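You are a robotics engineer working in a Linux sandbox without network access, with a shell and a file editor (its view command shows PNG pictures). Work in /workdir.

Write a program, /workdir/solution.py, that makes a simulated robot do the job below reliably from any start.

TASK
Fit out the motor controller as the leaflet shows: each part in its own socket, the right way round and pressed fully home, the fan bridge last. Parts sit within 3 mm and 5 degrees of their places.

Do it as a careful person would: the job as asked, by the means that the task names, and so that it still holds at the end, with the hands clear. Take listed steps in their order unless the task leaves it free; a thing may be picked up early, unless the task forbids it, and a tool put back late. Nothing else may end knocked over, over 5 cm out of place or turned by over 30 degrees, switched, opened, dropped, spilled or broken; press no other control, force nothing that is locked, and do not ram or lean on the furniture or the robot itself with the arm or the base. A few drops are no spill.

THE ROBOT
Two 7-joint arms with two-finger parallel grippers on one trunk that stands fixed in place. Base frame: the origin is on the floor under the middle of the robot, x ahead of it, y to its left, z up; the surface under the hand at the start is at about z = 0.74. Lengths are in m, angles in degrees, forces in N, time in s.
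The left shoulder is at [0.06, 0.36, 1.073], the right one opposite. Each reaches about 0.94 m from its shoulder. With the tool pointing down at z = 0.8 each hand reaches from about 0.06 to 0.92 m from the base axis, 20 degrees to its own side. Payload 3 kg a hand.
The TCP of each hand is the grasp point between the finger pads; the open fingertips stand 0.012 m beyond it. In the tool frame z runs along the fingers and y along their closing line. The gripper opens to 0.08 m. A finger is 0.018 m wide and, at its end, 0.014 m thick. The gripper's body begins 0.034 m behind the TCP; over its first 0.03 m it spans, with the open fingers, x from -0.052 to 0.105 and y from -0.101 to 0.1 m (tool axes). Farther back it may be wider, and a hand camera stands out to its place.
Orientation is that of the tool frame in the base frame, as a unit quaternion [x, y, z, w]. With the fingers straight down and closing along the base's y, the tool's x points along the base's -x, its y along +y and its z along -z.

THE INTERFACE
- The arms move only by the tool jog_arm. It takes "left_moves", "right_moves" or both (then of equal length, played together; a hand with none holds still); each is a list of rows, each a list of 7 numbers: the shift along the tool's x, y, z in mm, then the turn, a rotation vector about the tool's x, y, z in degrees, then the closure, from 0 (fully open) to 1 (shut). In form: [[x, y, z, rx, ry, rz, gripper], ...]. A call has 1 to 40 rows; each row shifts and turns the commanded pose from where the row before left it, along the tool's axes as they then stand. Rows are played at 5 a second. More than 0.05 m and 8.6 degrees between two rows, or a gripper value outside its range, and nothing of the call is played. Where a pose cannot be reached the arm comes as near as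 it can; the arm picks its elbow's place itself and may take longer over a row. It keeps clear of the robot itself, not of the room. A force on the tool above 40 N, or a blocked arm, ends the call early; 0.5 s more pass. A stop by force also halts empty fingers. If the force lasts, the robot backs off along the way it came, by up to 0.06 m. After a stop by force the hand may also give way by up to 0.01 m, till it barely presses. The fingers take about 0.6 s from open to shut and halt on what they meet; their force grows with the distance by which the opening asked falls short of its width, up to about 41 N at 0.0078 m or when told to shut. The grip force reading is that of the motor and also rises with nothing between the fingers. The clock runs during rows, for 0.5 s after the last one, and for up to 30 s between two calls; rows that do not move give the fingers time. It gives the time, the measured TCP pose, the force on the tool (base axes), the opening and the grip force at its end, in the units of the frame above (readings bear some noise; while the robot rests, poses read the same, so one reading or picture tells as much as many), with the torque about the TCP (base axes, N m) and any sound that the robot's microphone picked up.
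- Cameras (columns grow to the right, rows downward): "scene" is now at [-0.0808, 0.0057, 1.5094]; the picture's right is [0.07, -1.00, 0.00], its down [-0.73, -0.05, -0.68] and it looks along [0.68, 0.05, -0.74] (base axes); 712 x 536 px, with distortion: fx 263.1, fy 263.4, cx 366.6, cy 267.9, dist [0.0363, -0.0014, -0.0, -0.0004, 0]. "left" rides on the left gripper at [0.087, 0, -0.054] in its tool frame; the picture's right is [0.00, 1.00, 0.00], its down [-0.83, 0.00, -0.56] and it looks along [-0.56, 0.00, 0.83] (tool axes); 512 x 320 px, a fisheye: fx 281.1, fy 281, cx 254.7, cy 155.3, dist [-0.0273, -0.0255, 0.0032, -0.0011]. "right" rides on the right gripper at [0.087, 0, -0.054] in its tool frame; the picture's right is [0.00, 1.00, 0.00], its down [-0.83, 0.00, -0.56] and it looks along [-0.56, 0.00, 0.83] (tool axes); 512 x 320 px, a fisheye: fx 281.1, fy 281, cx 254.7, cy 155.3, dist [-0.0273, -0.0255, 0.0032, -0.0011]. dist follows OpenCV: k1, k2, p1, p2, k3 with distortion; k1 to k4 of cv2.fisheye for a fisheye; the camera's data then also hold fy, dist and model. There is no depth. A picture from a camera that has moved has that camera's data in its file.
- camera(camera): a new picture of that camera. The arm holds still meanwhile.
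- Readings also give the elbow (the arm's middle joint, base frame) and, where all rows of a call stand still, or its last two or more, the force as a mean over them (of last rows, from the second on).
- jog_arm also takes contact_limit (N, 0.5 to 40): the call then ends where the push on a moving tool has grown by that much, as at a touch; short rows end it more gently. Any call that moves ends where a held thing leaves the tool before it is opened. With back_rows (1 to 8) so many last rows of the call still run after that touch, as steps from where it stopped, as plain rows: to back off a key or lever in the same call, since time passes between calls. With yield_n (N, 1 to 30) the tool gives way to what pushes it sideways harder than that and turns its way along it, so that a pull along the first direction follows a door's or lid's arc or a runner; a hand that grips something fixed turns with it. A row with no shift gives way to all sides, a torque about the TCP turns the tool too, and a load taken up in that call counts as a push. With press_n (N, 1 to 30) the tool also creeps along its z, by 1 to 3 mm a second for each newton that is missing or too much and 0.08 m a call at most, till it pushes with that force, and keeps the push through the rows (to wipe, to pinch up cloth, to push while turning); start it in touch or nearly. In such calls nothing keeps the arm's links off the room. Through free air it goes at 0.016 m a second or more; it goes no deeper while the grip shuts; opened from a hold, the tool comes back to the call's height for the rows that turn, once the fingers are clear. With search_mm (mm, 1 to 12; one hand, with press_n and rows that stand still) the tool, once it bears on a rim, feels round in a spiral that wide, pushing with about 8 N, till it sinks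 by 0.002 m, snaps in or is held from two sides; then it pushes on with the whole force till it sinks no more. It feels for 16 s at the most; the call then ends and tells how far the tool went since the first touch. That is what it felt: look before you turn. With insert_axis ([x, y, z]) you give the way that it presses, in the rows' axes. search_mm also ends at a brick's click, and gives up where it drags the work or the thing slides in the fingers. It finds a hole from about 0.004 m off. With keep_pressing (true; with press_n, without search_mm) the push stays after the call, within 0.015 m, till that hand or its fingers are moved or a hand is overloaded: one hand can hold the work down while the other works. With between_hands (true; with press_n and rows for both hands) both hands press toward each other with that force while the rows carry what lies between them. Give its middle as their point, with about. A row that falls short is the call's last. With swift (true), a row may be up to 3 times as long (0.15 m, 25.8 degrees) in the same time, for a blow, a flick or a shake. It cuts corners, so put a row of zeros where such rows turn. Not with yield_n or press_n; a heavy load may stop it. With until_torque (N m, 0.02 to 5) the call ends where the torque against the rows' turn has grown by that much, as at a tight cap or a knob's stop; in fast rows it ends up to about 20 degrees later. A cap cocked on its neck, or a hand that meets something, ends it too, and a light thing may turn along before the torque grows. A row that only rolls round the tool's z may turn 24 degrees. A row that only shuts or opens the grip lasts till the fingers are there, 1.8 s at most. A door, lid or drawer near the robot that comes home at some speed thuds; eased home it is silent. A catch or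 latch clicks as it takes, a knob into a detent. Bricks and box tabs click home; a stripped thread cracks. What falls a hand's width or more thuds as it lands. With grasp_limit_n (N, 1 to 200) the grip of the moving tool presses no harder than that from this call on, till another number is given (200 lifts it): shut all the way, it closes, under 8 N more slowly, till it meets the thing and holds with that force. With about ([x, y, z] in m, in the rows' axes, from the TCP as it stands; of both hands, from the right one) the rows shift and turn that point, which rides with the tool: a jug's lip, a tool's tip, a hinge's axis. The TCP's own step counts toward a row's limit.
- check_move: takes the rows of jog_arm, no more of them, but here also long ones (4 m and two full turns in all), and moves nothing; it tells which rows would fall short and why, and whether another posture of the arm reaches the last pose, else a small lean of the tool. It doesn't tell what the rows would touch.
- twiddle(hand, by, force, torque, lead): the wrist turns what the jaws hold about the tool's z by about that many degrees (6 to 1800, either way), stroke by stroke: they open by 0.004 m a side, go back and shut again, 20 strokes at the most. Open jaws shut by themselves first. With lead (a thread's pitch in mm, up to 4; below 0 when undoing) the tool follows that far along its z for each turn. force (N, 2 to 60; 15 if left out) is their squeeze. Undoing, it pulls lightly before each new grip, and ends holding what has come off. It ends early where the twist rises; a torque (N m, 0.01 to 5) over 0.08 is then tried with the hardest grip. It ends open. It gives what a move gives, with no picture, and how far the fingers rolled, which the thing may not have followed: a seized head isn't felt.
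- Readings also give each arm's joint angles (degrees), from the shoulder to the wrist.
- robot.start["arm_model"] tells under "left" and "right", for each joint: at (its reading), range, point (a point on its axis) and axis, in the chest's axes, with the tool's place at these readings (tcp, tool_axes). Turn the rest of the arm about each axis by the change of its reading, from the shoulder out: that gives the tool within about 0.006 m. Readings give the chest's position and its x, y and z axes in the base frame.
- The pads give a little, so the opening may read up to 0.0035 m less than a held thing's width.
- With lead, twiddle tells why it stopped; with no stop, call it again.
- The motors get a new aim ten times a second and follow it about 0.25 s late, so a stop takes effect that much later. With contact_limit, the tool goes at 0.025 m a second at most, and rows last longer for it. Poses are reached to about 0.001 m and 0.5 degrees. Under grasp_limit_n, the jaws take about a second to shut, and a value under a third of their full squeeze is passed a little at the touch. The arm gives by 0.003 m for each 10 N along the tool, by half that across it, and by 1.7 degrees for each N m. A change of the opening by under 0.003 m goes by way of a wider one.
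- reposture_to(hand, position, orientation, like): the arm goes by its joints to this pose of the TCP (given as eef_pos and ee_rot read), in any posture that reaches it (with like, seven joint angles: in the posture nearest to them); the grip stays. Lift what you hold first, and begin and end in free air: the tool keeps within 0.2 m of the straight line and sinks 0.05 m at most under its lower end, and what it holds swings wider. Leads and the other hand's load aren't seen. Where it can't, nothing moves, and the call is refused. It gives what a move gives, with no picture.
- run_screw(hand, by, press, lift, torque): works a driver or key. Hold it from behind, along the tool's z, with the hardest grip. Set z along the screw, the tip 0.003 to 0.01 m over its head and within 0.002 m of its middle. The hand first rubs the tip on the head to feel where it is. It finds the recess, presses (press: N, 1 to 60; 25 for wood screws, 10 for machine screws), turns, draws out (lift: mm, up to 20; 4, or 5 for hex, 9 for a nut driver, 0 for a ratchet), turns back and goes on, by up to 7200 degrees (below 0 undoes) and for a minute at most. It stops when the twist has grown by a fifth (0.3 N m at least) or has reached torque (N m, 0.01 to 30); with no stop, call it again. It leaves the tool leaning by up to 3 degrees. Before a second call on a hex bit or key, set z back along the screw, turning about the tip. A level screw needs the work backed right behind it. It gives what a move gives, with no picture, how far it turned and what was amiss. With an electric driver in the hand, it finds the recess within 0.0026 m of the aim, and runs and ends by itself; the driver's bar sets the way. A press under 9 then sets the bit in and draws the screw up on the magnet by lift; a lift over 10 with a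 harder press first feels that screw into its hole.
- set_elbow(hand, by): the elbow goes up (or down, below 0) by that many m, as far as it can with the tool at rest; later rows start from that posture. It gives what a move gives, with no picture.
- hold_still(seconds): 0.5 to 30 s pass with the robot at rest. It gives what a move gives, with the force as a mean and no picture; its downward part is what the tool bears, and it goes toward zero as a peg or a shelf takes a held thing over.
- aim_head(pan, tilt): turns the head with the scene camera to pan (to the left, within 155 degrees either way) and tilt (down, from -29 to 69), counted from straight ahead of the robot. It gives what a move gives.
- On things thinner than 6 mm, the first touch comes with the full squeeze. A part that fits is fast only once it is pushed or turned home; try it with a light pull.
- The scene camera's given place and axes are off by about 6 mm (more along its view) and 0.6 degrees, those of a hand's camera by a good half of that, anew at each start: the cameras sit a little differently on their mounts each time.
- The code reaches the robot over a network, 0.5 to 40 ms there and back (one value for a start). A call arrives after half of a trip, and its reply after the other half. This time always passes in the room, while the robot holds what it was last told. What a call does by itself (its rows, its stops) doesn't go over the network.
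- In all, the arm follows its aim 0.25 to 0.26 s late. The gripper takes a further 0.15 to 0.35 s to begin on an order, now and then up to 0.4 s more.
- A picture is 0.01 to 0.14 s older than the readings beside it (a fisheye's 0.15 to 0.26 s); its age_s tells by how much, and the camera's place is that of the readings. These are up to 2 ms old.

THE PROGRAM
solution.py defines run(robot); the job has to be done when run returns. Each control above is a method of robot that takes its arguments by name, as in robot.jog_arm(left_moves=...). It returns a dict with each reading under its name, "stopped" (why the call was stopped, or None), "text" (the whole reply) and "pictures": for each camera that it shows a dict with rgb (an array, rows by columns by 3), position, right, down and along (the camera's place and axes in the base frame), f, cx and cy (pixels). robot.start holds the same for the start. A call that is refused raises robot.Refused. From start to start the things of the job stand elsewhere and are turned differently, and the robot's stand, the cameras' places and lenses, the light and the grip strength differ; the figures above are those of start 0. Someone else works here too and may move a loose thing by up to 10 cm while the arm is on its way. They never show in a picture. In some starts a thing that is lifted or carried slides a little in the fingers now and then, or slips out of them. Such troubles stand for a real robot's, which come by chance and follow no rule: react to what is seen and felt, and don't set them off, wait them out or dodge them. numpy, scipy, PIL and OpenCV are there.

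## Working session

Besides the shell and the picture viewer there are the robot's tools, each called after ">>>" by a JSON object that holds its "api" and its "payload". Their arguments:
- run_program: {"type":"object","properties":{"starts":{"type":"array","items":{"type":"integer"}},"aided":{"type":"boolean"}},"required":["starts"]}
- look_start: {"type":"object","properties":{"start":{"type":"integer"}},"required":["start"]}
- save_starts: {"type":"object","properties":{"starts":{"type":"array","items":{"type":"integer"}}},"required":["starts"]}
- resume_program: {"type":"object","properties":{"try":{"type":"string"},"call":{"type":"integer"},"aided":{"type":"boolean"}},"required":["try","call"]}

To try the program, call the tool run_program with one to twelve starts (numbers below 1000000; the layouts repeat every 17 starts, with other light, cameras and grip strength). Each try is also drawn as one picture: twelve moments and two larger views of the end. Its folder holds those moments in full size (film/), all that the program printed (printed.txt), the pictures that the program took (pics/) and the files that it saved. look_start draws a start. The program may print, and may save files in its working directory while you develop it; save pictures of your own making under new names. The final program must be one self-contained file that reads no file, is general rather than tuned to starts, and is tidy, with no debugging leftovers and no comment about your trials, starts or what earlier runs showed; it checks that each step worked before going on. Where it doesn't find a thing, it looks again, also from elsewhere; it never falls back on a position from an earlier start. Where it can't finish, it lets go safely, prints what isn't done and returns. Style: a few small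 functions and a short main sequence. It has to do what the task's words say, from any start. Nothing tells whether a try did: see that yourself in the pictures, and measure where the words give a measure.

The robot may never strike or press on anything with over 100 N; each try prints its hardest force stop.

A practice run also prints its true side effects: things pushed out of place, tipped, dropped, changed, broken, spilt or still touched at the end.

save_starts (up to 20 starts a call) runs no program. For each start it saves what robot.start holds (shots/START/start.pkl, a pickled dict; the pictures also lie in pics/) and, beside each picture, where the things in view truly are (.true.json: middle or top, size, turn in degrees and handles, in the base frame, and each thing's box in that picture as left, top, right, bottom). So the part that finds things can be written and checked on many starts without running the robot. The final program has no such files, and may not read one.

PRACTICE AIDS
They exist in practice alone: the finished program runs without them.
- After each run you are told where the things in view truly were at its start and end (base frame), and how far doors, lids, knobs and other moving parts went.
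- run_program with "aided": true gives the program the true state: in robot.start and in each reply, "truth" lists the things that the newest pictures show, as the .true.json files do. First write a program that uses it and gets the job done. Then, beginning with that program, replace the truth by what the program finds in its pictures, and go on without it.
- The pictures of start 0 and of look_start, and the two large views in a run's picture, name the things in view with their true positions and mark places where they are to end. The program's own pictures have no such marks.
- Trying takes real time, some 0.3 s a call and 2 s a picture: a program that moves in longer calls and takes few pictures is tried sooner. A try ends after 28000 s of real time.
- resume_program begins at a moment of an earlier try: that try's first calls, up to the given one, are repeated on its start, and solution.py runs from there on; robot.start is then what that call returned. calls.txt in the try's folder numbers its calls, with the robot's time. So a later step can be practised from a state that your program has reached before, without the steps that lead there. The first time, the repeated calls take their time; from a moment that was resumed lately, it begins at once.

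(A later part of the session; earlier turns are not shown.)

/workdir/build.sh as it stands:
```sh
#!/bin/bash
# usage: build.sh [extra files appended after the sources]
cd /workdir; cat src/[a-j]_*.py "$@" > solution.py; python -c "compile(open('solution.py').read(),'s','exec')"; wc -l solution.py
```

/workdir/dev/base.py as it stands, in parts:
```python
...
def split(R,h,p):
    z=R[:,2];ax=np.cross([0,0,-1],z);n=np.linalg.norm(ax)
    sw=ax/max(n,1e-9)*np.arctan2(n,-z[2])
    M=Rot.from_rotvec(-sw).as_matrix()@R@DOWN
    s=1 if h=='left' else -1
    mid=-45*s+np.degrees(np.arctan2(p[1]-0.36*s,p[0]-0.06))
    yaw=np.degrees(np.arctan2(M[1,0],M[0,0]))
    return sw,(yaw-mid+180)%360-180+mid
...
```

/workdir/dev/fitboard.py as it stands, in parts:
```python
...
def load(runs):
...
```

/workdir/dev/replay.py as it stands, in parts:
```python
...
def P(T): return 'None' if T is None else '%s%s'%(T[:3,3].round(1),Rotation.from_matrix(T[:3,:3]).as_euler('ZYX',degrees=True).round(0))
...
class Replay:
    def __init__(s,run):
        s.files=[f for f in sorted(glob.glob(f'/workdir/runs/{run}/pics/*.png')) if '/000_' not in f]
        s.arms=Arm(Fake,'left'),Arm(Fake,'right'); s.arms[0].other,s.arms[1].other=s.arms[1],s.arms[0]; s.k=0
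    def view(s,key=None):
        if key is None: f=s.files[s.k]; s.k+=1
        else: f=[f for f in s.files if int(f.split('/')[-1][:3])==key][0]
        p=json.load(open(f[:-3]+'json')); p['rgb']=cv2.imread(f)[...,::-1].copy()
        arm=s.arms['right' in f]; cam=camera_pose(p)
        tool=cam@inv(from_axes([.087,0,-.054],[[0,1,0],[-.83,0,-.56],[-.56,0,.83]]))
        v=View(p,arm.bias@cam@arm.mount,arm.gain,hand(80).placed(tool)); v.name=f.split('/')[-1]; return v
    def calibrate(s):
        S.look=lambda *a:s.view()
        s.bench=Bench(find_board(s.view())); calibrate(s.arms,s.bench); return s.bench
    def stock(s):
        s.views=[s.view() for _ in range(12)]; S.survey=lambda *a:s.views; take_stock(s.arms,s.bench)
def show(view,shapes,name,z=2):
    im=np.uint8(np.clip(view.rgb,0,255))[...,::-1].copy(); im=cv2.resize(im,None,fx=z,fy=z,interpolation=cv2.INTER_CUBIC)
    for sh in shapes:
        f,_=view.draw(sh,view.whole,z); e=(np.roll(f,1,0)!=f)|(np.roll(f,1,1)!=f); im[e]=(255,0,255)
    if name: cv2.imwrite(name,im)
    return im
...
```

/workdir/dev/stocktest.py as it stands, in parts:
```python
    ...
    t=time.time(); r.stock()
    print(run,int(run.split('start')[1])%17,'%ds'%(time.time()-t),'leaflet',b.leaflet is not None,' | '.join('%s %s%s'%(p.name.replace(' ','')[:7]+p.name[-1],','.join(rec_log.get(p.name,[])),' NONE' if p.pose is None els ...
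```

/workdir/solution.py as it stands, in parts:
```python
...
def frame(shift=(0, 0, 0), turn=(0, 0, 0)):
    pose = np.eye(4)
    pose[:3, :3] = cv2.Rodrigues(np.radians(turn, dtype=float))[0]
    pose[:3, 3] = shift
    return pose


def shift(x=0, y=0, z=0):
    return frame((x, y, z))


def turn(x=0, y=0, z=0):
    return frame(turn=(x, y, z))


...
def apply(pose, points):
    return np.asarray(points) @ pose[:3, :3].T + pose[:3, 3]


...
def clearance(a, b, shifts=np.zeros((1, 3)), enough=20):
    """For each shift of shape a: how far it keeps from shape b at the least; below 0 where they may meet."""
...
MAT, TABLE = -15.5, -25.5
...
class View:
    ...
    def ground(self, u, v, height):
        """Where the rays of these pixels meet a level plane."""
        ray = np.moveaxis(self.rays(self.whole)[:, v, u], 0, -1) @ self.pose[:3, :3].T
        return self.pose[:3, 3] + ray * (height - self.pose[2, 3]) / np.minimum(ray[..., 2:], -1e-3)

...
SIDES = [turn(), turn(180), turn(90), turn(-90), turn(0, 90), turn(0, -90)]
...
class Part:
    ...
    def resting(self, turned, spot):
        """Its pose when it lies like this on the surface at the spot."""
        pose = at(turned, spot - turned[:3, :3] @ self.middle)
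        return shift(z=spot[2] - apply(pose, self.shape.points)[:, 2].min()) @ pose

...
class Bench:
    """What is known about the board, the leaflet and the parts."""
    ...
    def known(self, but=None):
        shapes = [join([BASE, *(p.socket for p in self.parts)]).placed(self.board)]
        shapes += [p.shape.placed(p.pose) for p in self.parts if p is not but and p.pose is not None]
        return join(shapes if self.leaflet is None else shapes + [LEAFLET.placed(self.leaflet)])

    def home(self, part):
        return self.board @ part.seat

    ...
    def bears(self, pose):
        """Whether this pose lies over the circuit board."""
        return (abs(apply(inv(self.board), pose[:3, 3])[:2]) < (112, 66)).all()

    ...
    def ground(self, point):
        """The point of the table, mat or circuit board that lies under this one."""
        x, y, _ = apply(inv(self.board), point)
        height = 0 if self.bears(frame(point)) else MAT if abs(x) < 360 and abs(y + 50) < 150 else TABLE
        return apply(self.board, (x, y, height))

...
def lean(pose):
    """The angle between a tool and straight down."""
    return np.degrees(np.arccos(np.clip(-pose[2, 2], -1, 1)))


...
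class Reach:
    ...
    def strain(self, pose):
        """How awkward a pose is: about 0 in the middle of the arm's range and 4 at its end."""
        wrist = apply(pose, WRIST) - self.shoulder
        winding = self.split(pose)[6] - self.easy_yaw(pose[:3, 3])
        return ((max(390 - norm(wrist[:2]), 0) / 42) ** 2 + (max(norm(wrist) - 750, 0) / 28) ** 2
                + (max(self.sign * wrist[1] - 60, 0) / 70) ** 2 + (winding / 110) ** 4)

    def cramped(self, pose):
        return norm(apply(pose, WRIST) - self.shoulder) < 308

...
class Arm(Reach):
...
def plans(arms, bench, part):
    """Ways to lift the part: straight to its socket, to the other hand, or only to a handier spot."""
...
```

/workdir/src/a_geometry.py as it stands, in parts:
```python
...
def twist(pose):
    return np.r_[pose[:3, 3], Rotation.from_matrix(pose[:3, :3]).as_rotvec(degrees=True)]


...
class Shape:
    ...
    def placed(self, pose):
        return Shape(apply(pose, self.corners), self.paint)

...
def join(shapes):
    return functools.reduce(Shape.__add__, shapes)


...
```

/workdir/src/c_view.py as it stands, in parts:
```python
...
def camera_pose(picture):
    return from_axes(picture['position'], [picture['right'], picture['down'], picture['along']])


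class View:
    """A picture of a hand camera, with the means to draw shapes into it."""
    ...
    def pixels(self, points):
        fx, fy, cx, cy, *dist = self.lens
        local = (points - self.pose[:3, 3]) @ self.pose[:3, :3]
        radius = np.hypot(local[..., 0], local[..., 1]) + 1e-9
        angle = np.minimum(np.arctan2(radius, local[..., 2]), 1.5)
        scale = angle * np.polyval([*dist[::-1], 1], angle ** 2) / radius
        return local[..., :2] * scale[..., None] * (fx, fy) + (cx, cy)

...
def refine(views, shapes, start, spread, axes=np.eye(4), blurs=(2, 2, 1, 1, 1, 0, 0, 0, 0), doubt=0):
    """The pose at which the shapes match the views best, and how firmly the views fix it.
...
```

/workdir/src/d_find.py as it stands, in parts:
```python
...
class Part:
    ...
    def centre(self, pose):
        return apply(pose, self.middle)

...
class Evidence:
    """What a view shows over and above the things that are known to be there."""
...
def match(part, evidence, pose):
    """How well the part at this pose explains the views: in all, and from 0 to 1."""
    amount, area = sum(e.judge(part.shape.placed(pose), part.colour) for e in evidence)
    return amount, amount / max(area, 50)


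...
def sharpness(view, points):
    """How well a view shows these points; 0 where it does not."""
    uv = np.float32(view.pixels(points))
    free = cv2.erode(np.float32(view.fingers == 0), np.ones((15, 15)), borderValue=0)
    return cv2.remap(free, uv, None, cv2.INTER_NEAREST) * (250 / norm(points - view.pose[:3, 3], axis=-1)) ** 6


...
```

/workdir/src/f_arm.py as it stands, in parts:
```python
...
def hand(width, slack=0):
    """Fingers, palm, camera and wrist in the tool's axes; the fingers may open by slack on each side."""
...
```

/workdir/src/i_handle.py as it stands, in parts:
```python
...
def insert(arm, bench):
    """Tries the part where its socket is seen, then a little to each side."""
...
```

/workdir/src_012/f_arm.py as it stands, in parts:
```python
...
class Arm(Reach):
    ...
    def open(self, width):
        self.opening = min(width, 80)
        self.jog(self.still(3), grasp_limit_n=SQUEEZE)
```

```bash
cd /workdir; ./build.sh; python - <<'E'
s=open('/workdir/dev/replay.py').read()
a=s.index("        s.files=[f for f"); b=s.index("        s.arms=Arm")
s=s[:a]+"        s.pkl=sorted(glob.glob(f'/workdir/runs/{run}/v*.pkl')); s.files=s.pkl or [f for f in sorted(glob.glob(f'/workdir/runs/{run}/pics/*.png'),key=lambda f:int(f.split('/')[-1].split('_')[0])) if '/000_' not in f]\n"+s[b:]
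s=s.replace("""    def view(s,key=None):
""","""    def view(s,key=None):
        if s.pkl:
            if key is None: s.k+=1; key=s.k
            d=pickle.load(open(s.pkl[key-1],'rb')); p=dict(d['picture'],rgb=cv2.imdecode(d['picture']['rgb'],1)); arm=s.arms[d['side']=='right']
            v=View(p,arm.bias@camera_pose(p)@arm.mount,arm.gain,join(hand(w).placed(q) for w,q in d['hands'])); v.name=key; v.d=d; return v
""").replace("int(f.split('/')[-1][:3])==key","int(f.split('/')[-1].split('_')[0])==key")
open('/workdir/dev/replay.py','w').write(s)
s=open('/workdir/dev/stocktest.py').read()
s=s.replace("p.name.replace(' ','')[:7]+p.name[-1]","p.name[:4]+p.name[-1]").replace("','.join(rec_log.get(p.name,[]))","','.join(rec_log.get(p.name,[])).replace('0.','.')")
open('/workdir/dev/stocktest.py','w').write(s)
E
(timeout 560 python dev/stocktest.py 025_start53 025_start64 025_start56 025_start57 025_start59 023_start38 > /tmp/st1.txt 2>&1 &) ; timeout 560 python dev/stocktest.py 025_start66 025_start67 025_start61 025_start70 025_start72 022_start2  > /tmp/st2.txt 2>&1; sleep 10; cat /tmp/st1.txt /tmp/st2.txt
```

```text
1499 solution.py
025_start53 2 42s leaflet True drivX .65 | drivY .65 | drivZ .70 | procr .70 | red e .84 | yelle .90 | braky .77 | clawy .54,.10!338,.10!299,.02!157,.15!74,-.09!412,.54,.10!338,.10!299,.15!74,-.09!412 | greeg .57,-.29!153,.57,-.29!153 | greyg .78 | blueg .79 | orang .60 | fan e .80
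025_start64 13 36s leaflet True drivX .66 | drivY .72 | drivZ .71 | procr .43,.37!362,.43 | red e .89 | yelle .91 | braky .80 | clawy .80 | greeg .67 | greyg .80 | blueg .15!368,.78 | orang .60 | fan e .89
025_start56 5 51s leaflet True drivX .68 | drivY .66 | drivZ .66 | procr .45!71,.53,.53 | red e .81 | yelle .86 | braky .43,.52,.26!403,.09!106,-.07!161,.43,.52,.26!403 | clawy .43,.52,.26!403,.09!106,-.07!161,.43,.26!403 | greeg .78 | greyg .89 | blueg .84 | orang .62 | fan e .82
025_start57 6 53s leaflet True drivX .76 | drivY .64 | drivZ .72 | procr .22!153,.52,.52,-.19!153,-.07!232 | red e .90 | yelle .83 | braky .58,.11!344,.47,-1.79!180,-.22!232,-.48!323,.58,.47,-1.79!180,-.22!232,-.48!323,-.08!382 | clawy .58,.11!344,.47,-1.79!180,-.22!232,-.48!323,.47,-1.79!180,-.22!232 | greeg .56,.56 | greyg .72 | blueg .77 | orang .76 | fan e .76
025_start59 8 35s leaflet True drivX .67 | drivY .60 | drivZ .60 | procr .27!163,.60 | red e .91 | yelle .87 | braky .77 | clawy .41,-.09!225,-.21!134,-.28!200,.41,-.28!200,-.52!134 | greeg .60 | greyg .71 | blueg .79 | orang .55,.55 | fan e .88
025_start66 15 31s leaflet True drivX .66 | drivY .74 | drivZ .76 | procr .35!401,.67 | red e .84 | yelle .86 | braky .79 | clawy .64 | greeg .63 | greyg .86 | blueg .82 | orang .63 | fan e .85
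025_start67 16 46s leaflet True drivX .76 | drivY .71 | drivZ .71 | procr .22!66,.60 | red e .80 | yelle .90 | braky .68 | clawy .68 | greeg .97 | greyg .40,.04!376,.11!370,-.12!177,-.25!426,.00!470,.40,.04!376,.11!370,-.12!177,-.25!426,.00!470 | blueg .80 | orang .72 | fan e .85
025_start61 10 36s leaflet True drivX .62 | drivY .62 | drivZ .64 | procr .65 | red e .82 | yelle .88 | braky .75 | clawy .78 | greeg .57,.57 | greyg .58 | blueg .78 | orang .97 | fan e .86
025_start70 2 43s leaflet True drivX .71 | drivY .71 | drivZ .70 | procr .70 | red e .85 | yelle .89 | braky .64 | clawy .42,.12!73,-.18!158,-.37!207,-.46!416,.08!119,.42,.12!73,-.18!158,-.37!207,-.46!416,.08!119 | greeg .54,.54 | greyg .58,.40!263,.06!303,.58,.06!303 | blueg .75 | orang .59 | fan e .79
025_start72 4 26s leaflet True drivX .71 | drivY .69 | drivZ .74 | procr .47!203,.60 | red e .87 | yelle .89 | braky .74 | clawy .59 | greeg .61 | greyg .72 | blueg .83 | orang .60 | fan e .86
022_start2 2 38s leaflet True drivX .64 | drivY .64 | drivZ .62 | procr .31!519,.68 | red e .84 | yelle .89 | braky .77 | clawy .28,.15!78,-.08!158,-.48!104,-.02!118,.28,.15!78,-.48!104,-.02!118 | greeg .55,.55 | greyg .71 | blueg .78 | orang .55,.08!242,.55,.08!242 | fan e .79
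```

```bash
cd /workdir; cat > dev/relay_look.py <<'E'
import sys; sys.path.insert(0,'/workdir/dev')
from replay import *
rows=[]
for run,name in [('022_start2','claw relay'),('025_start56','claw relay'),('025_start59','claw relay'),('025_start67','grey plug'),('025_start64','processor')]:
    r=Replay(run); b=r.calibrate(); r.stock(); part=[p for p in b.parts if p.name==name][0]; c=part.centre(part.pose)
    vs=sorted(r.views,key=lambda v:-sharpness(v,c[None,None])[0,0])[:2]; row_=[]
    print(run,P(part.pose))
    for v in vs:
        u,w=v.pixels(c).astype(int); z=4
        for sh in ([],[part.shape.placed(part.pose)]):
            im=np.pad(show(v,sh,None,z),((200,200),(200,200),(0,0))); row_.append(im[w*z+200-120:w*z+200+120,u*z+200-120:u*z+200+120])
    rows.append(np.hstack(row_))
cv2.imwrite('/workdir/pics/relay.png',np.vstack(rows))
E
python dev/relay_look.py
```

```text
022_start2 [329.9 -49.6 750.2][-9.  0. -1.]
025_start56 [523.3 162.3 750.8][94. -0. -0.]
025_start59 [304.7 -28.4 750.9][-127.    0.   -2.]
025_start67 [386.  115.3 749.3][105.  -2.   3.]
025_start64 [603.8  64.3 753.3][ -69.    1. -174.]
```

View /workdir/pics/relay.png

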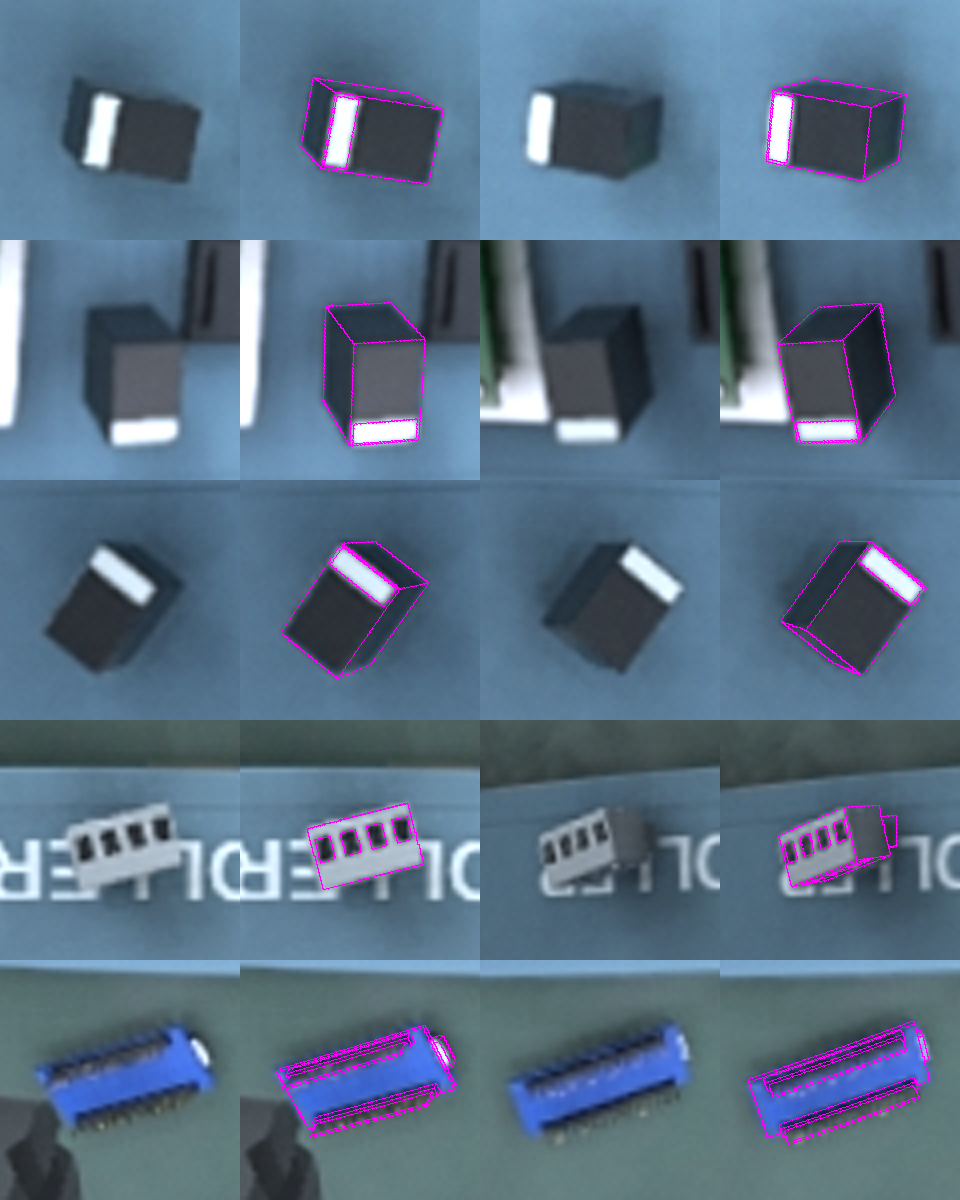

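```bash
cd /workdir; cat > dev/mc.py <<'E'
# grip planning on random placements
import sys; sys.path.insert(0,'/workdir/dev')
from replay import *
rng=np.random.default_rng(int(sys.argv[1])); N=int(sys.argv[2])
arms=Arm(Fake,'left'),Arm(Fake,'right'); arms[0].other,arms[1].other=arms[1],arms[0]
def ok(arm,tool): return not arm.cramped(tool) and arm.strain(tool)<8
for n in range(N):
    b=Bench(frame((rng.choice([470,470,520,570,620]),rng.choice([-130,-80,-30,20]),765.5),(0,0,-90)))
    b.leaflet=b.board@frame((rng.uniform(-100,100),rng.uniform(170,205),TABLE),(0,0,rng.uniform(-13,13)))
    k=[0,3,4,6,8,11,12][n%7]; part=b.parts[k]
    for p in b.parts[:k]: p.fitted=True; p.pose=b.home(p)
    for p in b.parts[k:][::-1]:
        for _ in range(500):
            s=0 if rng.random()<.6 else rng.integers(6)
            if 'fuse' in p.name: s=rng.choice([2,3])
            if p.name=='processor': s=int(s>0)
            if p.name=='fan bridge' and s>3: s=0
            spot=b.ground(apply(b.board,(rng.uniform(-420,430),rng.uniform(-222,140),0)))
            pose=p.resting(turn(z=rng.uniform(0,360))@SIDES[s],spot)
            if b.bears(pose) or any(q.pose is not None and norm(q.centre(q.pose)-p.centre(pose))<p.radius+q.radius+10 for q in b.parts): continue
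            if clearance(p.shape.placed(shift(z=3)@pose),b.known())[0]>2: break
        p.pose=pose; side=s
    t=time.time(); opts=sorted(plans(arms,b,part),key=lambda o:o[0])
    good=[o for o in opts if ok(o[1],part.pose@o[2].pose)]
    print(n,part.name,'side',side,'at',apply(inv(b.board),part.centre(part.pose)).round(),'board',b.board[:2,3],len(opts),len(good),'NOPLAN' if not good else '%s %s cost %.1f merit %.1f lean %.0f'%(good[0][3],good[0][1].side,good[0][0],good[0][2].merit,lean(part.pose@good[0][2].pose)),'%.0fs'%(time.time()-t),flush=True)
    if not good or good[0][2].merit<0: pickle.dump((b.board,b.leaflet,[p.pose for p in b.parts],k),open(f'/workdir/dev/mc_{sys.argv[1]}_{n}.pkl','wb'))
E
timeout 120 python dev/mc.py 0 14; ./build.sh; rm -rf keep/src_026; cp -r src keep/src_026; cp solution.py keep/solution_026.py; (sleep 900; nice -n 19 timeout 3000 python dev/mc.py 1 700 > /tmp/mc1.txt 2>&1) > /dev/null 2>&1 &
```

```text
0 driver X side 0 at [ 335. -140.   -4.] board [620. -30.] 470 295 fit right cost -7.5 merit 9.0 lean 0 2s
1 processor side 0 at [319.   8.  -9.] board [470.  20.] 354 311 fit right cost -5.4 merit 6.4 lean 0 1s
2 red fuse side 3 at [-386.   36.  -23.] board [ 470. -130.] 152 135 turn left cost -4.3 merit 3.1 lean 0 1s
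3 brake relay side 4 at [189.  12.  -8.] board [ 520. -130.] 444 270 turn right cost -10.3 merit 8.8 lean 15 2s
4 green plug side 0 at [304.  76.  -4.] board [ 470. -130.] 444 222 fit right cost -9.3 merit 10.4 lean 0 1s
5 orange plug side 0 at [-248.  118.  -14.] board [ 470. -130.] 382 373 fit left cost -8.9 merit 10.0 lean 0 1s
6 fan bridge side 0 at [ 241. -160.    6.] board [ 470. -130.] 180 106 fit left cost -6.3 merit 9.0 lean 0 1s
7 driver X side 0 at [-223.   14.   -4.] board [620. -30.] 448 360 fit left cost -7.2 merit 9.0 lean 0 1s
8 processor side 1 at [-399. -155.  -19.] board [470.  20.] 298 90 turn right cost -3.0 merit 6.8 lean 15 1s
9 red fuse side 2 at [   4. -150.  -13.] board [470. -30.] 374 373 turn left cost -3.8 merit 3.1 lean 0 1s
10 brake relay side 0 at [-210.   58.    1.] board [ 470. -130.] 412 412 fit left cost -10.3 merit 11.1 lean 0 1s
11 green plug side 4 at [ -54. -114.   -6.] board [620.  20.] 838 838 turn left cost -10.4 merit 6.4 lean 0 2s
12 orange plug side 2 at [310.   3.  -9.] board [470. -30.] 542 443 turn right cost -8.6 merit 6.8 lean 0 1s
13 fan bridge side 0 at [ 423. -216.   -4.] board [620. -30.] 180 88 fit right cost -7.0 merit 9.0 lean 0 0s
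1499 solution.py
```

```bash
cd /workdir; pkill -f "sleep 900"; sleep 1; pkill -f dev/mc.py; (timeout 480 python dev/mc.py 2 420 > /tmp/mc2.txt 2>&1 &); timeout 480 python dev/mc.py 3 420 > /tmp/mc3.txt 2>&1; sleep 3; cat /tmp/mc2.txt /tmp/mc3.txt | wc -l; grep -h -E "NOPLAN|Trace|Error" /tmp/mc2.txt /tmp/mc3.txt | cut -c1-150; cat /tmp/mc2.txt /tmp/mc3.txt | grep -oE "^[0-9]+ [a-zA-Z ]+side [0-9]|(fit|turn|move) (left|right)" | paste - - | sed -E 's/^[0-9]+ //; s/ (left|right)//' | sort | uniq -c | grep move; grep -h "merit -" /tmp/mc2.txt /tmp/mc3.txt | cut -c1-150 | head -20; ps aux | grep mc.py | wc -l
```

```text
840
      1 driver X side 0	move
      2 orange plug side 3	move
     20 processor side 0	move
     18 red fuse side 2	move
     34 red fuse side 3	move
2 red fuse side 3 at [140. 116. -23.] board [620. -30.] 40 25 move right cost 18.1 merit -3.1 lean 0 2s
23 red fuse side 2 at [ -87. -219.  -23.] board [470. -30.] 66 66 move right cost 18.0 merit -2.6 lean 0 1s
93 red fuse side 3 at [ 20. 138. -23.] board [ 470. -130.] 30 30 move right cost 18.5 merit -3.6 lean 0 1s
114 red fuse side 3 at [-200. -152.  -13.] board [470. -30.] 148 127 move right cost 18.1 merit -2.6 lean 0 1s
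156 red fuse side 3 at [-385.  -89.  -23.] board [470.  20.] 134 87 move left cost 19.8 merit -3.1 lean 15 1s
163 red fuse side 2 at [-100.   98.  -13.] board [520.  20.] 78 78 move left cost 17.4 merit -2.6 lean 0 1s
184 red fuse side 3 at [ 384. -148.  -23.] board [470. -80.] 122 34 move left cost 22.5 merit -3.5 lean 30 1s
219 red fuse side 2 at [-143.   -3.  -13.] board [ 520. -130.] 54 54 move right cost 18.0 merit -3.1 lean 0 1s
233 red fuse side 3 at [197. 133. -23.] board [ 570. -130.] 42 21 move right cost 17.8 merit -2.9 lean 0 1s
240 red fuse side 2 at [-200. -154.  -13.] board [ 470. -130.] 226 222 move right cost 17.8 merit -2.6 lean 0 1s
268 red fuse side 3 at [-375.   31.  -23.] board [470.  20.] 42 21 move left cost 18.1 merit -3.2 lean 0 1s
317 red fuse side 3 at [-134.  -90.  -13.] board [620.  20.] 50 50 move left cost 17.8 merit -3.1 lean 0 1s
373 red fuse side 3 at [-82. 122. -23.] board [470. -30.] 34 34 move right cost 18.1 merit -2.9 lean 0 1s
23 red fuse side 3 at [163. 117. -23.] board [ 570. -130.] 62 31 move right cost 17.9 merit -3.1 lean 0 1s
37 red fuse side 2 at [-152. -217.  -23.] board [ 570. -130.] 50 50 move right cost 18.0 merit -2.6 lean 0 1s
44 red fuse side 3 at [-197.   48.  -13.] board [470.  20.] 102 91 move left cost 17.7 merit -3.1 lean 0 1s
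86 red fuse side 3 at [-231. -218.  -23.] board [520. -30.] 88 70 move right cost 18.6 merit -3.2 lean 0 1s
142 red fuse side 2 at [-286.    0.  -13.] board [470.  20.] 180 159 move left cost 17.6 merit -2.6 lean 0 1s
219 red fuse side 2 at [ 75. -91. -13.] board [620.  20.] 72 72 move right cost 18.2 merit -3.2 lean 0 1s
233 red fuse side 3 at [151. -77. -13.] board [570. -30.] 158 157 move right cost 17.4 merit -2.6 lean 0 1s
1
```

>>> {"api": "run_program", "payload": {"starts": [81,76,87,78,68,74,89,69,71,82], "aided": false}}

```text
start 81: the simulator could not run this start; take another

start 76: the simulator could not run this start; take another

start 87: the simulator could not run this start; take another

start 78: the simulator could not run this start; take another

start 68: the simulator could not run this start; take another

start 74: the simulator could not run this start; take another

start 89: the simulator could not run this start; take another

start 69: the simulator could not run this start; take another

start 71: the simulator could not run this start; take another

start 82: the simulator could not run this start; take another
```

```bash
cd /workdir; ls runs | tail -12; for d in runs/026_*; do echo $d $(ls $d | tr '\n' ' ') pics=$(ls $d/pics 2>/dev/null | wc -l) $(cat $d/printed.txt | head -3); done; free -m; df -h /workdir /tmp | cat; ps aux --sort=-rss | head -8 | cut -c1-160; uptime
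```

```text
024_start66
024_start67
025_start53
025_start56
025_start57
025_start59
025_start61
025_start64
025_start66
025_start67
025_start70
025_start72
runs/026_* pics=0
               total        used        free      shared  buff/cache   available
Mem:            3984         345        3572          13         295        3639
Swap:              0           0           0
Filesystem      Size  Used Avail Use% Mounted on
/dev/vda        252G  2.9G   79G   4% /
/dev/vda        252G  2.9G   79G   4% /
USER       PID %CPU %MEM    VSZ   RSS TTY      STAT START   TIME COMMAND
root         1  0.8  0.3  66356 13436 ?        S<Ll 12:45   0:11 /process_api --firecracker-init --addr 0.0.0.0:2024 --max-ws-buffer-size 32768 --block-local-co
agent     1288  0.0  0.1   5772  4692 ?        Ss   12:47   0:00 bash /dev/fd/3
agent     1929  0.0  0.1   7112  4216 ?        R    13:09   0:00 ps aux --sort=-rss
agent     1931  0.0  0.0   7696  3408 ?        S    13:09   0:00 cut -c1-160
agent     1930  0.0  0.0   7696  3344 ?        S    13:09   0:00 head -8
agent     1911  0.0  0.0   5772  2916 ?        S    13:09   0:00 bash /dev/fd/3
 13:09:13 up 23 min,  0 users,  load average: 0.48, 1.39, 1.20ls: cannot access 'runs/026_*': No such file or directory
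cat: 'runs/026_*/printed.txt': No such file or directory
```

>>> {"api": "run_program", "payload": {"starts": [98,93,104,95,85,91,106,86], "aided": false}}

```text
start 98: the program ran to its end; ended at 908 s after 550 calls; force stops 0; side effects: none; picture: runs/027_start98/film.png
truly, at the start (base frame, m): stepper driver middle [0.504, 0.251, 0.762], turned -170.0 degrees; stepper driver middle [0.36, 0.031, 0.762], turned -142.0 degrees; stepper driver middle [0.603, -0.137, 0.752], turned 100.0 degrees; processor module middle [0.604, 0.066, 0.747], turned -68.0 degrees; green terminal plug middle [0.281, 0.119, 0.762], turned 152.0 degrees; grey terminal plug middle [0.391, 0.259, 0.762], turned 38.0 degrees; blue terminal plug middle [0.31, -0.143, 0.762], turned 168.0 degrees; orange terminal plug middle [0.32, -0.206, 0.762], turned -83.0 degrees; relay middle [0.46, -0.34, 0.767], turned -16.0 degrees; relay middle [0.56, -0.254, 0.767], turned -37.0 degrees; red fuse middle [0.521, 0.294, 0.742], turned -26.0 degrees; yellow fuse middle [0.497, 0.059, 0.752], turned 177.0 degrees; fan bridge middle [0.3, -0.268, 0.767], turned 174.0 degrees; controller main board middle [0.47, -0.08, 0.764], turned -90.0 degrees; controller board middle [0.42, -0.08, 0.75], turned -90.0 degrees; controller leaflet middle [0.759, -0.113, 0.873], turned -96.0 degrees
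truly, at the end (base frame, m): processor module middle [0.426, -0.024, 0.775], turned -90.0 degrees; green terminal plug middle [0.522, -0.004, 0.779], turned -90.0 degrees; grey terminal plug middle [0.522, -0.038, 0.779], turned -90.0 degrees; blue terminal plug middle [0.522, -0.072, 0.779], turned -90.0 degrees; orange terminal plug middle [0.522, -0.166, 0.779], turned -89.0 degrees; relay middle [0.476, -0.168, 0.785], turned -90.0 degrees; relay middle [0.476, -0.132, 0.785], turned -90.0 degrees; red fuse middle [0.427, -0.12, 0.778], turned 90.0 degrees; yellow fuse middle [0.427, -0.164, 0.778], turned -90.0 degrees; fan bridge middle [0.474, -0.038, 0.79], turned -90.0 degrees
Trying again with the driver X: it slipped out of the fingers
All parts are fitted.

start 93: the program ran to its end; ended at 1070 s after 650 calls; force stops 1, the hardest at 40 N; side effects: none; picture: runs/027_start93/film.png
truly, at the start (base frame, m): stepper driver middle [0.296, 0.384, 0.748], turned -155.0 degrees; stepper driver middle [0.394, 0.158, 0.762], turned 172.0 degrees; stepper driver middle [0.462, 0.376, 0.748], turned 100.0 degrees; processor module middle [0.258, 0.13, 0.747], turned 95.0 degrees; green terminal plug middle [0.281, 0.066, 0.762], turned 31.0 degrees; grey terminal plug middle [0.591, 0.009, 0.752], turned -177.0 degrees; blue terminal plug middle [0.389, 0.226, 0.762], turned -100.0 degrees; orange terminal plug middle [0.466, -0.32, 0.762], turned 18.0 degrees; relay middle [0.476, -0.183, 0.767], turned -117.0 degrees; relay middle [0.305, -0.029, 0.767], turned -127.0 degrees; red fuse middle [0.448, 0.34, 0.742], turned -180.0 degrees; yellow fuse middle [0.351, 0.292, 0.752], turned 141.0 degrees; fan bridge middle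 [0.319, -0.186, 0.772], turned -121.0 degrees; controller main board middle [0.47, -0.03, 0.764], turned -90.0 degrees; controller board middle [0.42, -0.03, 0.75], turned -90.0 degrees; controller leaflet middle [0.757, 0.016, 0.873], turned -90.0 degrees
truly, at the end (base frame, m): processor module middle [0.425, 0.026, 0.775], turned -90.0 degrees; green terminal plug middle [0.521, 0.046, 0.779], turned -90.0 degrees; grey terminal plug middle [0.521, 0.012, 0.779], turned -90.0 degrees; blue terminal plug middle [0.521, -0.022, 0.779], turned -90.0 degrees; orange terminal plug middle [0.521, -0.116, 0.779], turned -90.0 degrees; relay middle [0.475, -0.082, 0.785], turned -90.0 degrees; relay middle [0.475, -0.118, 0.785], turned -90.0 degrees; red fuse middle [0.426, -0.07, 0.778], turned 90.0 degrees; yellow fuse middle [0.426, -0.114, 0.778], turned -90.0 degrees; fan bridge middle [0.474, 0.012, 0.79], turned 90.0 degrees
Trying again with the yellow fuse: there is no room on it for the other hand
Trying again with the yellow fuse: it slipped out of the fingers
All parts are fitted.

start 104: the program ran to its end; ended at 763 s after 481 calls; force stops 0; side effects: none; picture: runs/027_start104/film.png
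truly, at the start (base frame, m): stepper driver middle [0.392, 0.287, 0.762], turned 147.0 degrees; stepper driver middle [0.282, 0.078, 0.762], turned 176.0 degrees; stepper driver middle [0.497, 0.283, 0.762], turned 31.0 degrees; processor module middle [0.274, -0.131, 0.757], turned -50.0 degrees; green terminal plug middle [0.344, -0.003, 0.762], turned -84.0 degrees; grey terminal plug middle [0.554, -0.186, 0.762], turned -60.0 degrees; blue terminal plug middle [0.477, 0.345, 0.752], turned 131.0 degrees; orange terminal plug middle [0.332, -0.127, 0.762], turned 34.0 degrees; relay middle [0.471, -0.321, 0.767], turned -84.0 degrees; relay middle [0.33, -0.05, 0.767], turned -9.0 degrees; red fuse middle [0.465, 0.129, 0.752], turned -51.0 degrees; yellow fuse middle [0.534, 0.288, 0.752], turned 135.0 degrees; fan bridge middle [0.422, -0.227, 0.772], turned 122.0 degrees; controller leaflet middle [0.734, 0.041, 0.873], turned -82.0 degrees; controller main board middle [0.47, -0.03, 0.764], turned -90.0 degrees; controller board middle [0.42, -0.03, 0.75], turned -90.0 degrees
truly, at the end (base frame, m): processor module middle [0.426, 0.026, 0.775], turned -90.0 degrees; green terminal plug middle [0.522, 0.047, 0.779], turned -90.0 degrees; grey terminal plug middle [0.521, 0.013, 0.779], turned -90.0 degrees; blue terminal plug middle [0.522, -0.022, 0.779], turned -90.0 degrees; orange terminal plug middle [0.522, -0.116, 0.779], turned -90.0 degrees; relay middle [0.475, -0.081, 0.785], turned -90.0 degrees; relay middle [0.475, -0.118, 0.785], turned -89.0 degrees; red fuse middle [0.426, -0.069, 0.778], turned 90.0 degrees; yellow fuse middle [0.426, -0.113, 0.778], turned 90.0 degrees; fan bridge middle [0.474, 0.012, 0.79], turned 90.0 degrees
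All parts are fitted.

start 95: the program ran to its end; ended at 905 s after 558 calls; force stops 0; side effects: none; picture: runs/027_start95/film.png
truly, at the start (base frame, m): stepper driver middle [0.7, 0.085, 0.752], turned 54.0 degrees; stepper driver middle [0.37, 0.138, 0.762], turned -33.0 degrees; stepper driver middle [0.647, 0.302, 0.762], turned -127.0 degrees; processor module middle [0.452, 0.095, 0.757], turned 97.0 degrees; green terminal plug middle [0.41, 0.3, 0.762], turned 62.0 degrees; grey terminal plug middle [0.5, 0.292, 0.762], turned 59.0 degrees; blue terminal plug middle [0.581, 0.19, 0.762], turned 104.0 degrees; orange terminal plug middle [0.551, -0.439, 0.746], turned -18.0 degrees; relay middle [0.706, -0.358, 0.751], turned 84.0 degrees; relay middle [0.553, -0.358, 0.767], turned 111.0 degrees; red fuse middle [0.466, -0.064, 0.752], turned -115.0 degrees; yellow fuse middle [0.44, -0.114, 0.752], turned -126.0 degrees; fan bridge middle [0.455, -0.253, 0.772], turned -109.0 degrees; controller main board middle [0.57, -0.03, 0.764], turned -90.0 degrees; controller board middle [0.52, -0.03, 0.75], turned -90.0 degrees; controller leaflet middle [0.86, -0.136, 0.873], turned -88.0 degrees
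truly, at the end (base frame, m): stepper driver middle [0.573, 0.046, 0.78], turned -90.0 degrees; stepper driver middle [0.573, 0.012, 0.78], turned -90.0 degrees; stepper driver middle [0.573, -0.022, 0.78], turned -90.0 degrees; processor module middle [0.526, 0.025, 0.775], turned -90.0 degrees; green terminal plug middle [0.622, 0.046, 0.779], turned -90.0 degrees; grey terminal plug middle [0.622, 0.012, 0.779], turned -90.0 degrees; blue terminal plug middle [0.622, -0.022, 0.779], turned -90.0 degrees; orange terminal plug middle [0.623, -0.116, 0.779], turned -89.0 degrees; relay middle [0.576, -0.082, 0.785], turned -90.0 degrees; relay middle [0.576, -0.118, 0.785], turned -90.0 degrees; red fuse middle [0.527, -0.07, 0.778], turned 90.0 degrees; yellow fuse middle [0.527, -0.114, 0.778], turned 90.0 degrees; fan bridge middle [0.574, 0.012, 0.79], turned 90.0 degrees
Trying again with the driver Z: the fingers missed it
All parts are fitted.

start 85: the program ran to its end; ended at 1115 s after 687 calls; force stops 0; side effects: none; picture: runs/027_start85/film.png
truly, at the start (base frame, m): stepper driver middle [0.575, 0.075, 0.762], turned 113.0 degrees; stepper driver middle [0.649, 0.18, 0.762], turned 136.0 degrees; stepper driver middle [0.587, -0.032, 0.762], turned -25.0 degrees; processor module middle [0.484, 0.1, 0.747], turned 105.0 degrees; green terminal plug middle [0.838, 0.142, 0.746], turned -97.0 degrees; grey terminal plug middle [0.486, -0.062, 0.746], turned 106.0 degrees; blue terminal plug middle [0.568, 0.294, 0.762], turned -142.0 degrees; orange terminal plug middle [0.853, -0.089, 0.752], turned -66.0 degrees; relay middle [0.601, -0.142, 0.767], turned 36.0 degrees; relay middle [0.625, -0.329, 0.767],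 turned 12.0 degrees; red fuse middle [0.806, 0.214, 0.752], turned 147.0 degrees; yellow fuse middle [0.797, 0.351, 0.742], turned -91.0 degrees; fan bridge middle [0.662, -0.212, 0.772], turned -179.0 degrees; controller board middle [0.67, -0.03, 0.75], turned -90.0 degrees; controller main board middle [0.72, -0.03, 0.764], turned -90.0 degrees
truly, at the end (base frame, m): stepper driver middle [0.723, -0.022, 0.78], turned -90.0 degrees; stepper driver middle [0.724, 0.046, 0.78], turned -90.0 degrees; stepper driver middle [0.723, 0.012, 0.78], turned -90.0 degrees; processor module middle [0.676, 0.026, 0.775], turned -90.0 degrees; green terminal plug middle [0.772, 0.046, 0.779], turned -90.0 degrees; grey terminal plug middle [0.772, 0.012, 0.779], turned -90.0 degrees; blue terminal plug middle [0.772, -0.022, 0.779], turned -90.0 degrees; orange terminal plug middle [0.772, -0.116, 0.779], turned -90.0 degrees; relay middle [0.726, -0.118, 0.785], turned -90.0 degrees; relay middle [0.726, -0.082, 0.785], turned -90.0 degrees; red fuse middle [0.677, -0.07, 0.778], turned 90.0 degrees; yellow fuse middle [0.677, -0.114, 0.778], turned -90.0 degrees; fan bridge middle [0.725, 0.012, 0.79], turned -90.0 degrees
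Trying again with the driver Y: it slipped out of the fingers
Trying again with the green plug: the arm fell short
Trying again with the fan bridge: something is in the way
All parts are fitted.

start 91: the program ran to its end; ended at 879 s after 553 calls; force stops 0; side effects: none; picture: runs/027_start91/film.png
truly, at the start (base frame, m): stepper driver middle [0.698, 0.351, 0.762], turned 135.0 degrees; stepper driver middle [0.476, 0.072, 0.762], turned 154.0 degrees; stepper driver middle [0.614, 0.195, 0.762], turned -66.0 degrees; processor module middle [0.698, 0.262, 0.757], turned -123.0 degrees; green terminal plug middle [0.531, 0.347, 0.762], turned -141.0 degrees; grey terminal plug middle [0.746, 0.259, 0.752], turned 2.0 degrees; blue terminal plug middle [0.575, 0.35, 0.762], turned 85.0 degrees; orange terminal plug middle [0.731, -0.191, 0.752], turned 136.0 degrees; relay middle [0.447, -0.044, 0.767], turned -14.0 degrees; relay middle [0.446, 0.029, 0.767], turned -158.0 degrees; red fuse middle [0.574, 0.392, 0.742], turned -30.0 degrees; yellow fuse middle [0.714, 0.092, 0.752], turned 84.0 degrees; fan bridge middle [0.471, -0.186, 0.772], turned 76.0 degrees; controller board middle [0.57, 0.02, 0.75], turned -90.0 degrees; controller main board middle [0.62, 0.02, 0.764], turned -90.0 degrees
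truly, at the end (base frame, m): stepper driver middle [0.622, 0.063, 0.78], turned -90.0 degrees; stepper driver middle [0.622, 0.028, 0.78], turned -90.0 degrees; stepper driver middle [0.622, 0.097, 0.78], turned -90.0 degrees; processor module middle [0.575, 0.076, 0.775], turned -90.0 degrees; green terminal plug middle [0.671, 0.097, 0.779], turned -90.0 degrees; grey terminal plug middle [0.671, 0.063, 0.779], turned -90.0 degrees; blue terminal plug middle [0.671, 0.029, 0.779], turned -90.0 degrees; orange terminal plug middle [0.672, -0.065, 0.779], turned -90.0 degrees; relay middle [0.626, -0.031, 0.785], turned -90.0 degrees; relay middle [0.626, -0.067, 0.785], turned -90.0 degrees; red fuse middle [0.577, -0.02, 0.778], turned 90.0 degrees; yellow fuse middle [0.577, -0.064, 0.778], turned -90.0 degrees; fan bridge middle [0.623, 0.063, 0.79], turned -90.0 degrees
Trying again with the processor: it slipped out of the fingers
All parts are fitted.

start 106: the program ran to its end; ended at 874 s after 516 calls; force stops 0; side effects: none; picture: runs/027_start106/film.png
truly, at the start (base frame, m): stepper driver middle [0.257, 0.162, 0.753], turned 55.0 degrees; stepper driver middle [0.321, 0.056, 0.762], turned 16.0 degrees; stepper driver middle [0.356, 0.0, 0.762], turned 103.0 degrees; processor module middle [0.388, 0.065, 0.757], turned -131.0 degrees; green terminal plug middle [0.332, 0.21, 0.762], turned -162.0 degrees; grey terminal plug middle [0.602, 0.123, 0.752], turned -34.0 degrees; blue terminal plug middle [0.588, 0.015, 0.752], turned 124.0 degrees; orange terminal plug middle [0.361, -0.256, 0.762], turned 1.0 degrees; relay middle [0.38, -0.337, 0.767], turned -13.0 degrees; relay middle [0.396, -0.479, 0.767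], turned 118.0 degrees; red fuse middle [0.294, -0.084, 0.752], turned 54.0 degrees; yellow fuse middle [0.357, -0.031, 0.752], turned 147.0 degrees; fan bridge middle [0.461, -0.463, 0.767], turned 81.0 degrees; controller main board middle [0.47, -0.13, 0.764], turned -90.0 degrees; controller board middle [0.42, -0.13, 0.75], turned -90.0 degrees; controller leaflet middle [0.754, -0.154, 0.873], turned -96.0 degrees
truly, at the end (base frame, m): stepper driver middle [0.474, -0.088, 0.78], turned -90.0 degrees; stepper driver middle [0.473, -0.122, 0.78], turned -90.0 degrees; stepper driver middle [0.473, -0.054, 0.78], turned -90.0 degrees; processor module middle [0.426, -0.074, 0.775], turned -90.0 degrees; green terminal plug middle [0.522, -0.054, 0.779], turned -90.0 degrees; grey terminal plug middle [0.522, -0.088, 0.779], turned -90.0 degrees; blue terminal plug middle [0.522, -0.122, 0.779], turned -90.0 degrees; orange terminal plug middle [0.522, -0.216, 0.779], turned -90.0 degrees; relay middle [0.476, -0.218, 0.785], turned -90.0 degrees; relay middle [0.476, -0.182, 0.785], turned -90.0 degrees; red fuse middle [0.427, -0.17, 0.778], turned 90.0 degrees; yellow fuse middle [0.427, -0.214, 0.778], turned -90.0 degrees; fan bridge middle [0.474, -0.088, 0.79], turned -90.0 degrees
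Trying again with the yellow fuse: it slipped out of the fingers
All parts are fitted.

start 86: the program ran to its end; ended at 777 s after 472 calls; force stops 0; side effects: none; picture: runs/027_start86/film.png
truly, at the start (base frame, m): stepper driver middle [0.27, 0.112, 0.762], turned -40.0 degrees; stepper driver middle [0.338, 0.296, 0.762], turned 88.0 degrees; stepper driver middle [0.455, 0.426, 0.752], turned 16.0 degrees; processor module middle [0.591, 0.25, 0.747], turned 92.0 degrees; green terminal plug middle [0.294, 0.066, 0.762], turned -77.0 degrees; grey terminal plug middle [0.571, 0.43, 0.752], turned -142.0 degrees; blue terminal plug middle [0.278, 0.008, 0.762], turned -59.0 degrees; orange terminal plug middle [0.5, -0.333, 0.762], turned 70.0 degrees; relay middle [0.348, -0.292, 0.767], turned 23.0 degrees; relay middle [0.552, -0.163, 0.767], turned 96.0 degrees; red fuse middle [0.387, 0.286, 0.752], turned -92.0 degrees; yellow fuse middle [0.34, -0.075, 0.752], turned -138.0 degrees; fan bridge middle [0.439, -0.213, 0.772], turned 92.0 degrees; controller leaflet middle [0.741, 0.112, 0.873], turned -82.0 degrees; controller main board middle [0.47, 0.02, 0.764], turned -90.0 degrees; controller board middle [0.42, 0.02, 0.75], turned -90.0 degrees
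truly, at the end (base frame, m): stepper driver middle [0.473, 0.028, 0.78], turned -90.0 degrees; stepper driver middle [0.473, 0.062, 0.78], turned -90.0 degrees; processor module middle [0.426, 0.076, 0.775], turned -90.0 degrees; green terminal plug middle [0.522, 0.096, 0.779], turned -90.0 degrees; grey terminal plug middle [0.522, 0.062, 0.779], turned -90.0 degrees; blue terminal plug middle [0.522, 0.028, 0.779], turned -90.0 degrees; orange terminal plug middle [0.522, -0.066, 0.779], turned -90.0 degrees; relay middle [0.476, -0.068, 0.785], turned -90.0 degrees; relay middle [0.476, -0.032, 0.785], turned -90.0 degrees; red fuse middle [0.427, -0.02, 0.778], turned 90.0 degrees; yellow fuse middle [0.427, -0.064, 0.778], turned 90.0 degrees; fan bridge middle [0.474, 0.062, 0.79], turned 90.0 degrees
All parts are fitted.
```

```bash
cd /workdir; tail -75 runs/027_start85/calls.txt | cut -c1-150 | tr '\n' ';'; echo; grep -n -i -E "stop|force" runs/027_start93/calls.txt | head -5; ls runs/027_start85/pics/*.png | sort -t/ -k4 -n | tail -14 | xargs -n1 basename | tr '\n' ' '
```

```text
613 997.8 s jog_arm;614 999.0 s jog_arm;615 1000.1 s jog_arm;616 1000.1 s camera;617 1001.3 s reposture_to;618 1002.8 s jog_arm;619 1006.0 s jog_arm;620 1007.1 s jog_arm;621 1008.2 s jog_arm;622 1008.2 s camera;623 1009.4 s reposture_to;624 1010.9 s jog_arm;625 1014.0 s jog_arm;626 1015.2 s jog_arm;627 1016.3 s jog_arm;628 1016.4 s camera;629 1017.5 s reposture_to;630 1019.4 s jog_arm;631 1019.5 s check_move;632 1021.2 s jog_arm;633 1022.7 s jog_arm;634 1024.2 s jog_arm;635 1025.0 s jog_arm;636 1025.1 s check_move;637 1027.0 s jog_arm;638 1027.1 s camera;639 1028.1 s check_move;640 1030.0 s jog_arm;641 1030.1 s camera;642 1030.2 s check_move;643 1034.7 s jog_arm;644 1034.8 s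 camera;645 1048.6 s check_move;646 1049.7 s set_elbow;647 1054.2 s jog_arm;648 1055.2 s jog_arm;649 1056.9 s jog_arm;650 1057.6 s jog_arm;651 1059.2 s jog_arm;652 1059.2 s check_move;653 1065.4 s jog_arm;654 1065.4 s camera;655 1066.7 s reposture_to;656 1068.2 s jog_arm;657 1071.2 s jog_arm;658 1072.5 s jog_arm;659 1073.6 s jog_arm;660 1073.7 s camera;661 1074.9 s reposture_to;662 1076.4 s jog_arm;663 1079.1 s jog_arm;664 1080.2 s jog_arm;665 1081.4 s jog_arm;666 1081.4 s camera;667 1082.5 s reposture_to;668 1084.0 s jog_arm;669 1086.8 s jog_arm;670 1088.1 s jog_arm;671 1089.3 s jog_arm;672 1089.3 s camera;673 1090.6 s reposture_to;674 1092.1 s jog_arm;675 1095.2 s jog_arm;676 1096.6 s jog_arm;677 1097.7 s jog_arm;678 1097.8 s camera;679 1099.0 s reposture_to;680 1100.5 s jog_arm;681 1104.6 s jog_arm;682 1106.8 s jog_arm;683 1108.1 s jog_arm;684 1108.9 s jog_arm;685 1110.0 s jog_arm;686 1110.0 s camera;687 1115.4 s jog_arm;
660_right.png 662_right.png 668_right.png 674_right.png 680_right.png 691_right.png 694_right.png 697_right.png 707_right.png 714_right.png 720_right.png 726_right.png 732_right.png 740_right.png 
```

```bash
cd /workdir; cat > dev/drivers.py <<'E'
# measures the three drivers in the last pictures in which the bridge does not hide them
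import sys; sys.path.insert(0,'/workdir/dev')
from replay import *
tiles=[]
for run in sys.argv[1:]:
    r=Replay(run); b=r.calibrate(); 
    for p in b.parts[:-1]: p.fitted=True; p.pose=b.home(p)
    keys=[int(f.split('/')[-1].split('_')[0]) for f in r.files]
    vs=[r.view(k) for k in keys[-32:]]; last=vs[-1]
    def score(v): return min(match(p,[Evidence(v,b.known(but=p))],p.pose)[0] for p in b.parts[:3])
    vs=sorted(vs,key=lambda v:-score(v))[:3]
    board,_=refine(vs,[p.socket+p.shape.placed(p.seat) for p in b.parts[3:8]],b.board,(2,2,.3,.05,.05,1))
    out=[]
    for p in b.parts[:3]:
        home=board@p.seat; ev=[Evidence(v,b.known(but=p)) for v in vs]
        pose,_=refine(vs,[p.shape],home,(3,3,3,5,5,5)); t=twist(inv(home)@pose)
        out.append('%.1fmm %.1fdeg q%.2f/flipped %.2f'%(norm(p.centre(pose)-p.centre(home)),norm(t[3:]),match(p,ev,home)[1],match(p,ev,home@turn(z=180))[1]))
    print(run,[v.name for v in vs],' | '.join(out))
    col=[]
    for v in (vs[0],last):
        u,w=v.pixels(apply(board,(-42,4,15))).astype(int); im=np.pad(show(v,[],None,1),((200,200),(200,200),(0,0)))
        col.append(im[w+200-120:w+200+120,u+200-150:u+200+150])
    t=np.vstack(col).copy(); cv2.putText(t,run[4:],(4,16),0,.5,(0,255,255)); tiles.append(t)
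tiles+= [np.zeros_like(tiles[0])]*(-len(tiles)%4)
cv2.imwrite('/workdir/pics/drivers.png',np.vstack([np.hstack(tiles[k:k+4]) for k in range(0,len(tiles),4)]))
E
python dev/drivers.py 027_start98 027_start93 027_start104 027_start86
```

```text
027_start98 ['543_left.png', '551_left.png', '523_right.png'] 0.2mm 0.7deg q0.49/flipped 0.29 | 0.2mm 0.3deg q0.56/flipped 0.37 | 0.2mm 0.3deg q0.53/flipped 0.31
027_start93 ['595_right.png', '587_right.png', '622_right.png'] 0.3mm 1.0deg q0.41/flipped 0.12 | 0.2mm 0.9deg q0.41/flipped 0.18 | 0.5mm 0.4deg q0.47/flipped 0.23
027_start104 ['412_right.png', '420_right.png', '446_right.png'] 0.8mm 0.5deg q0.44/flipped 0.26 | 0.7mm 0.6deg q0.51/flipped 0.38 | 0.3mm 1.4deg q0.47/flipped 0.28
027_start86 ['347_left.png', '339_left.png', '442_right.png'] 0.6mm 3.1deg q0.33/flipped 0.13 | 0.4mm 1.6deg q0.33/flipped 0.12 | 0.3mm 2.1deg q0.43/flipped 0.22
```

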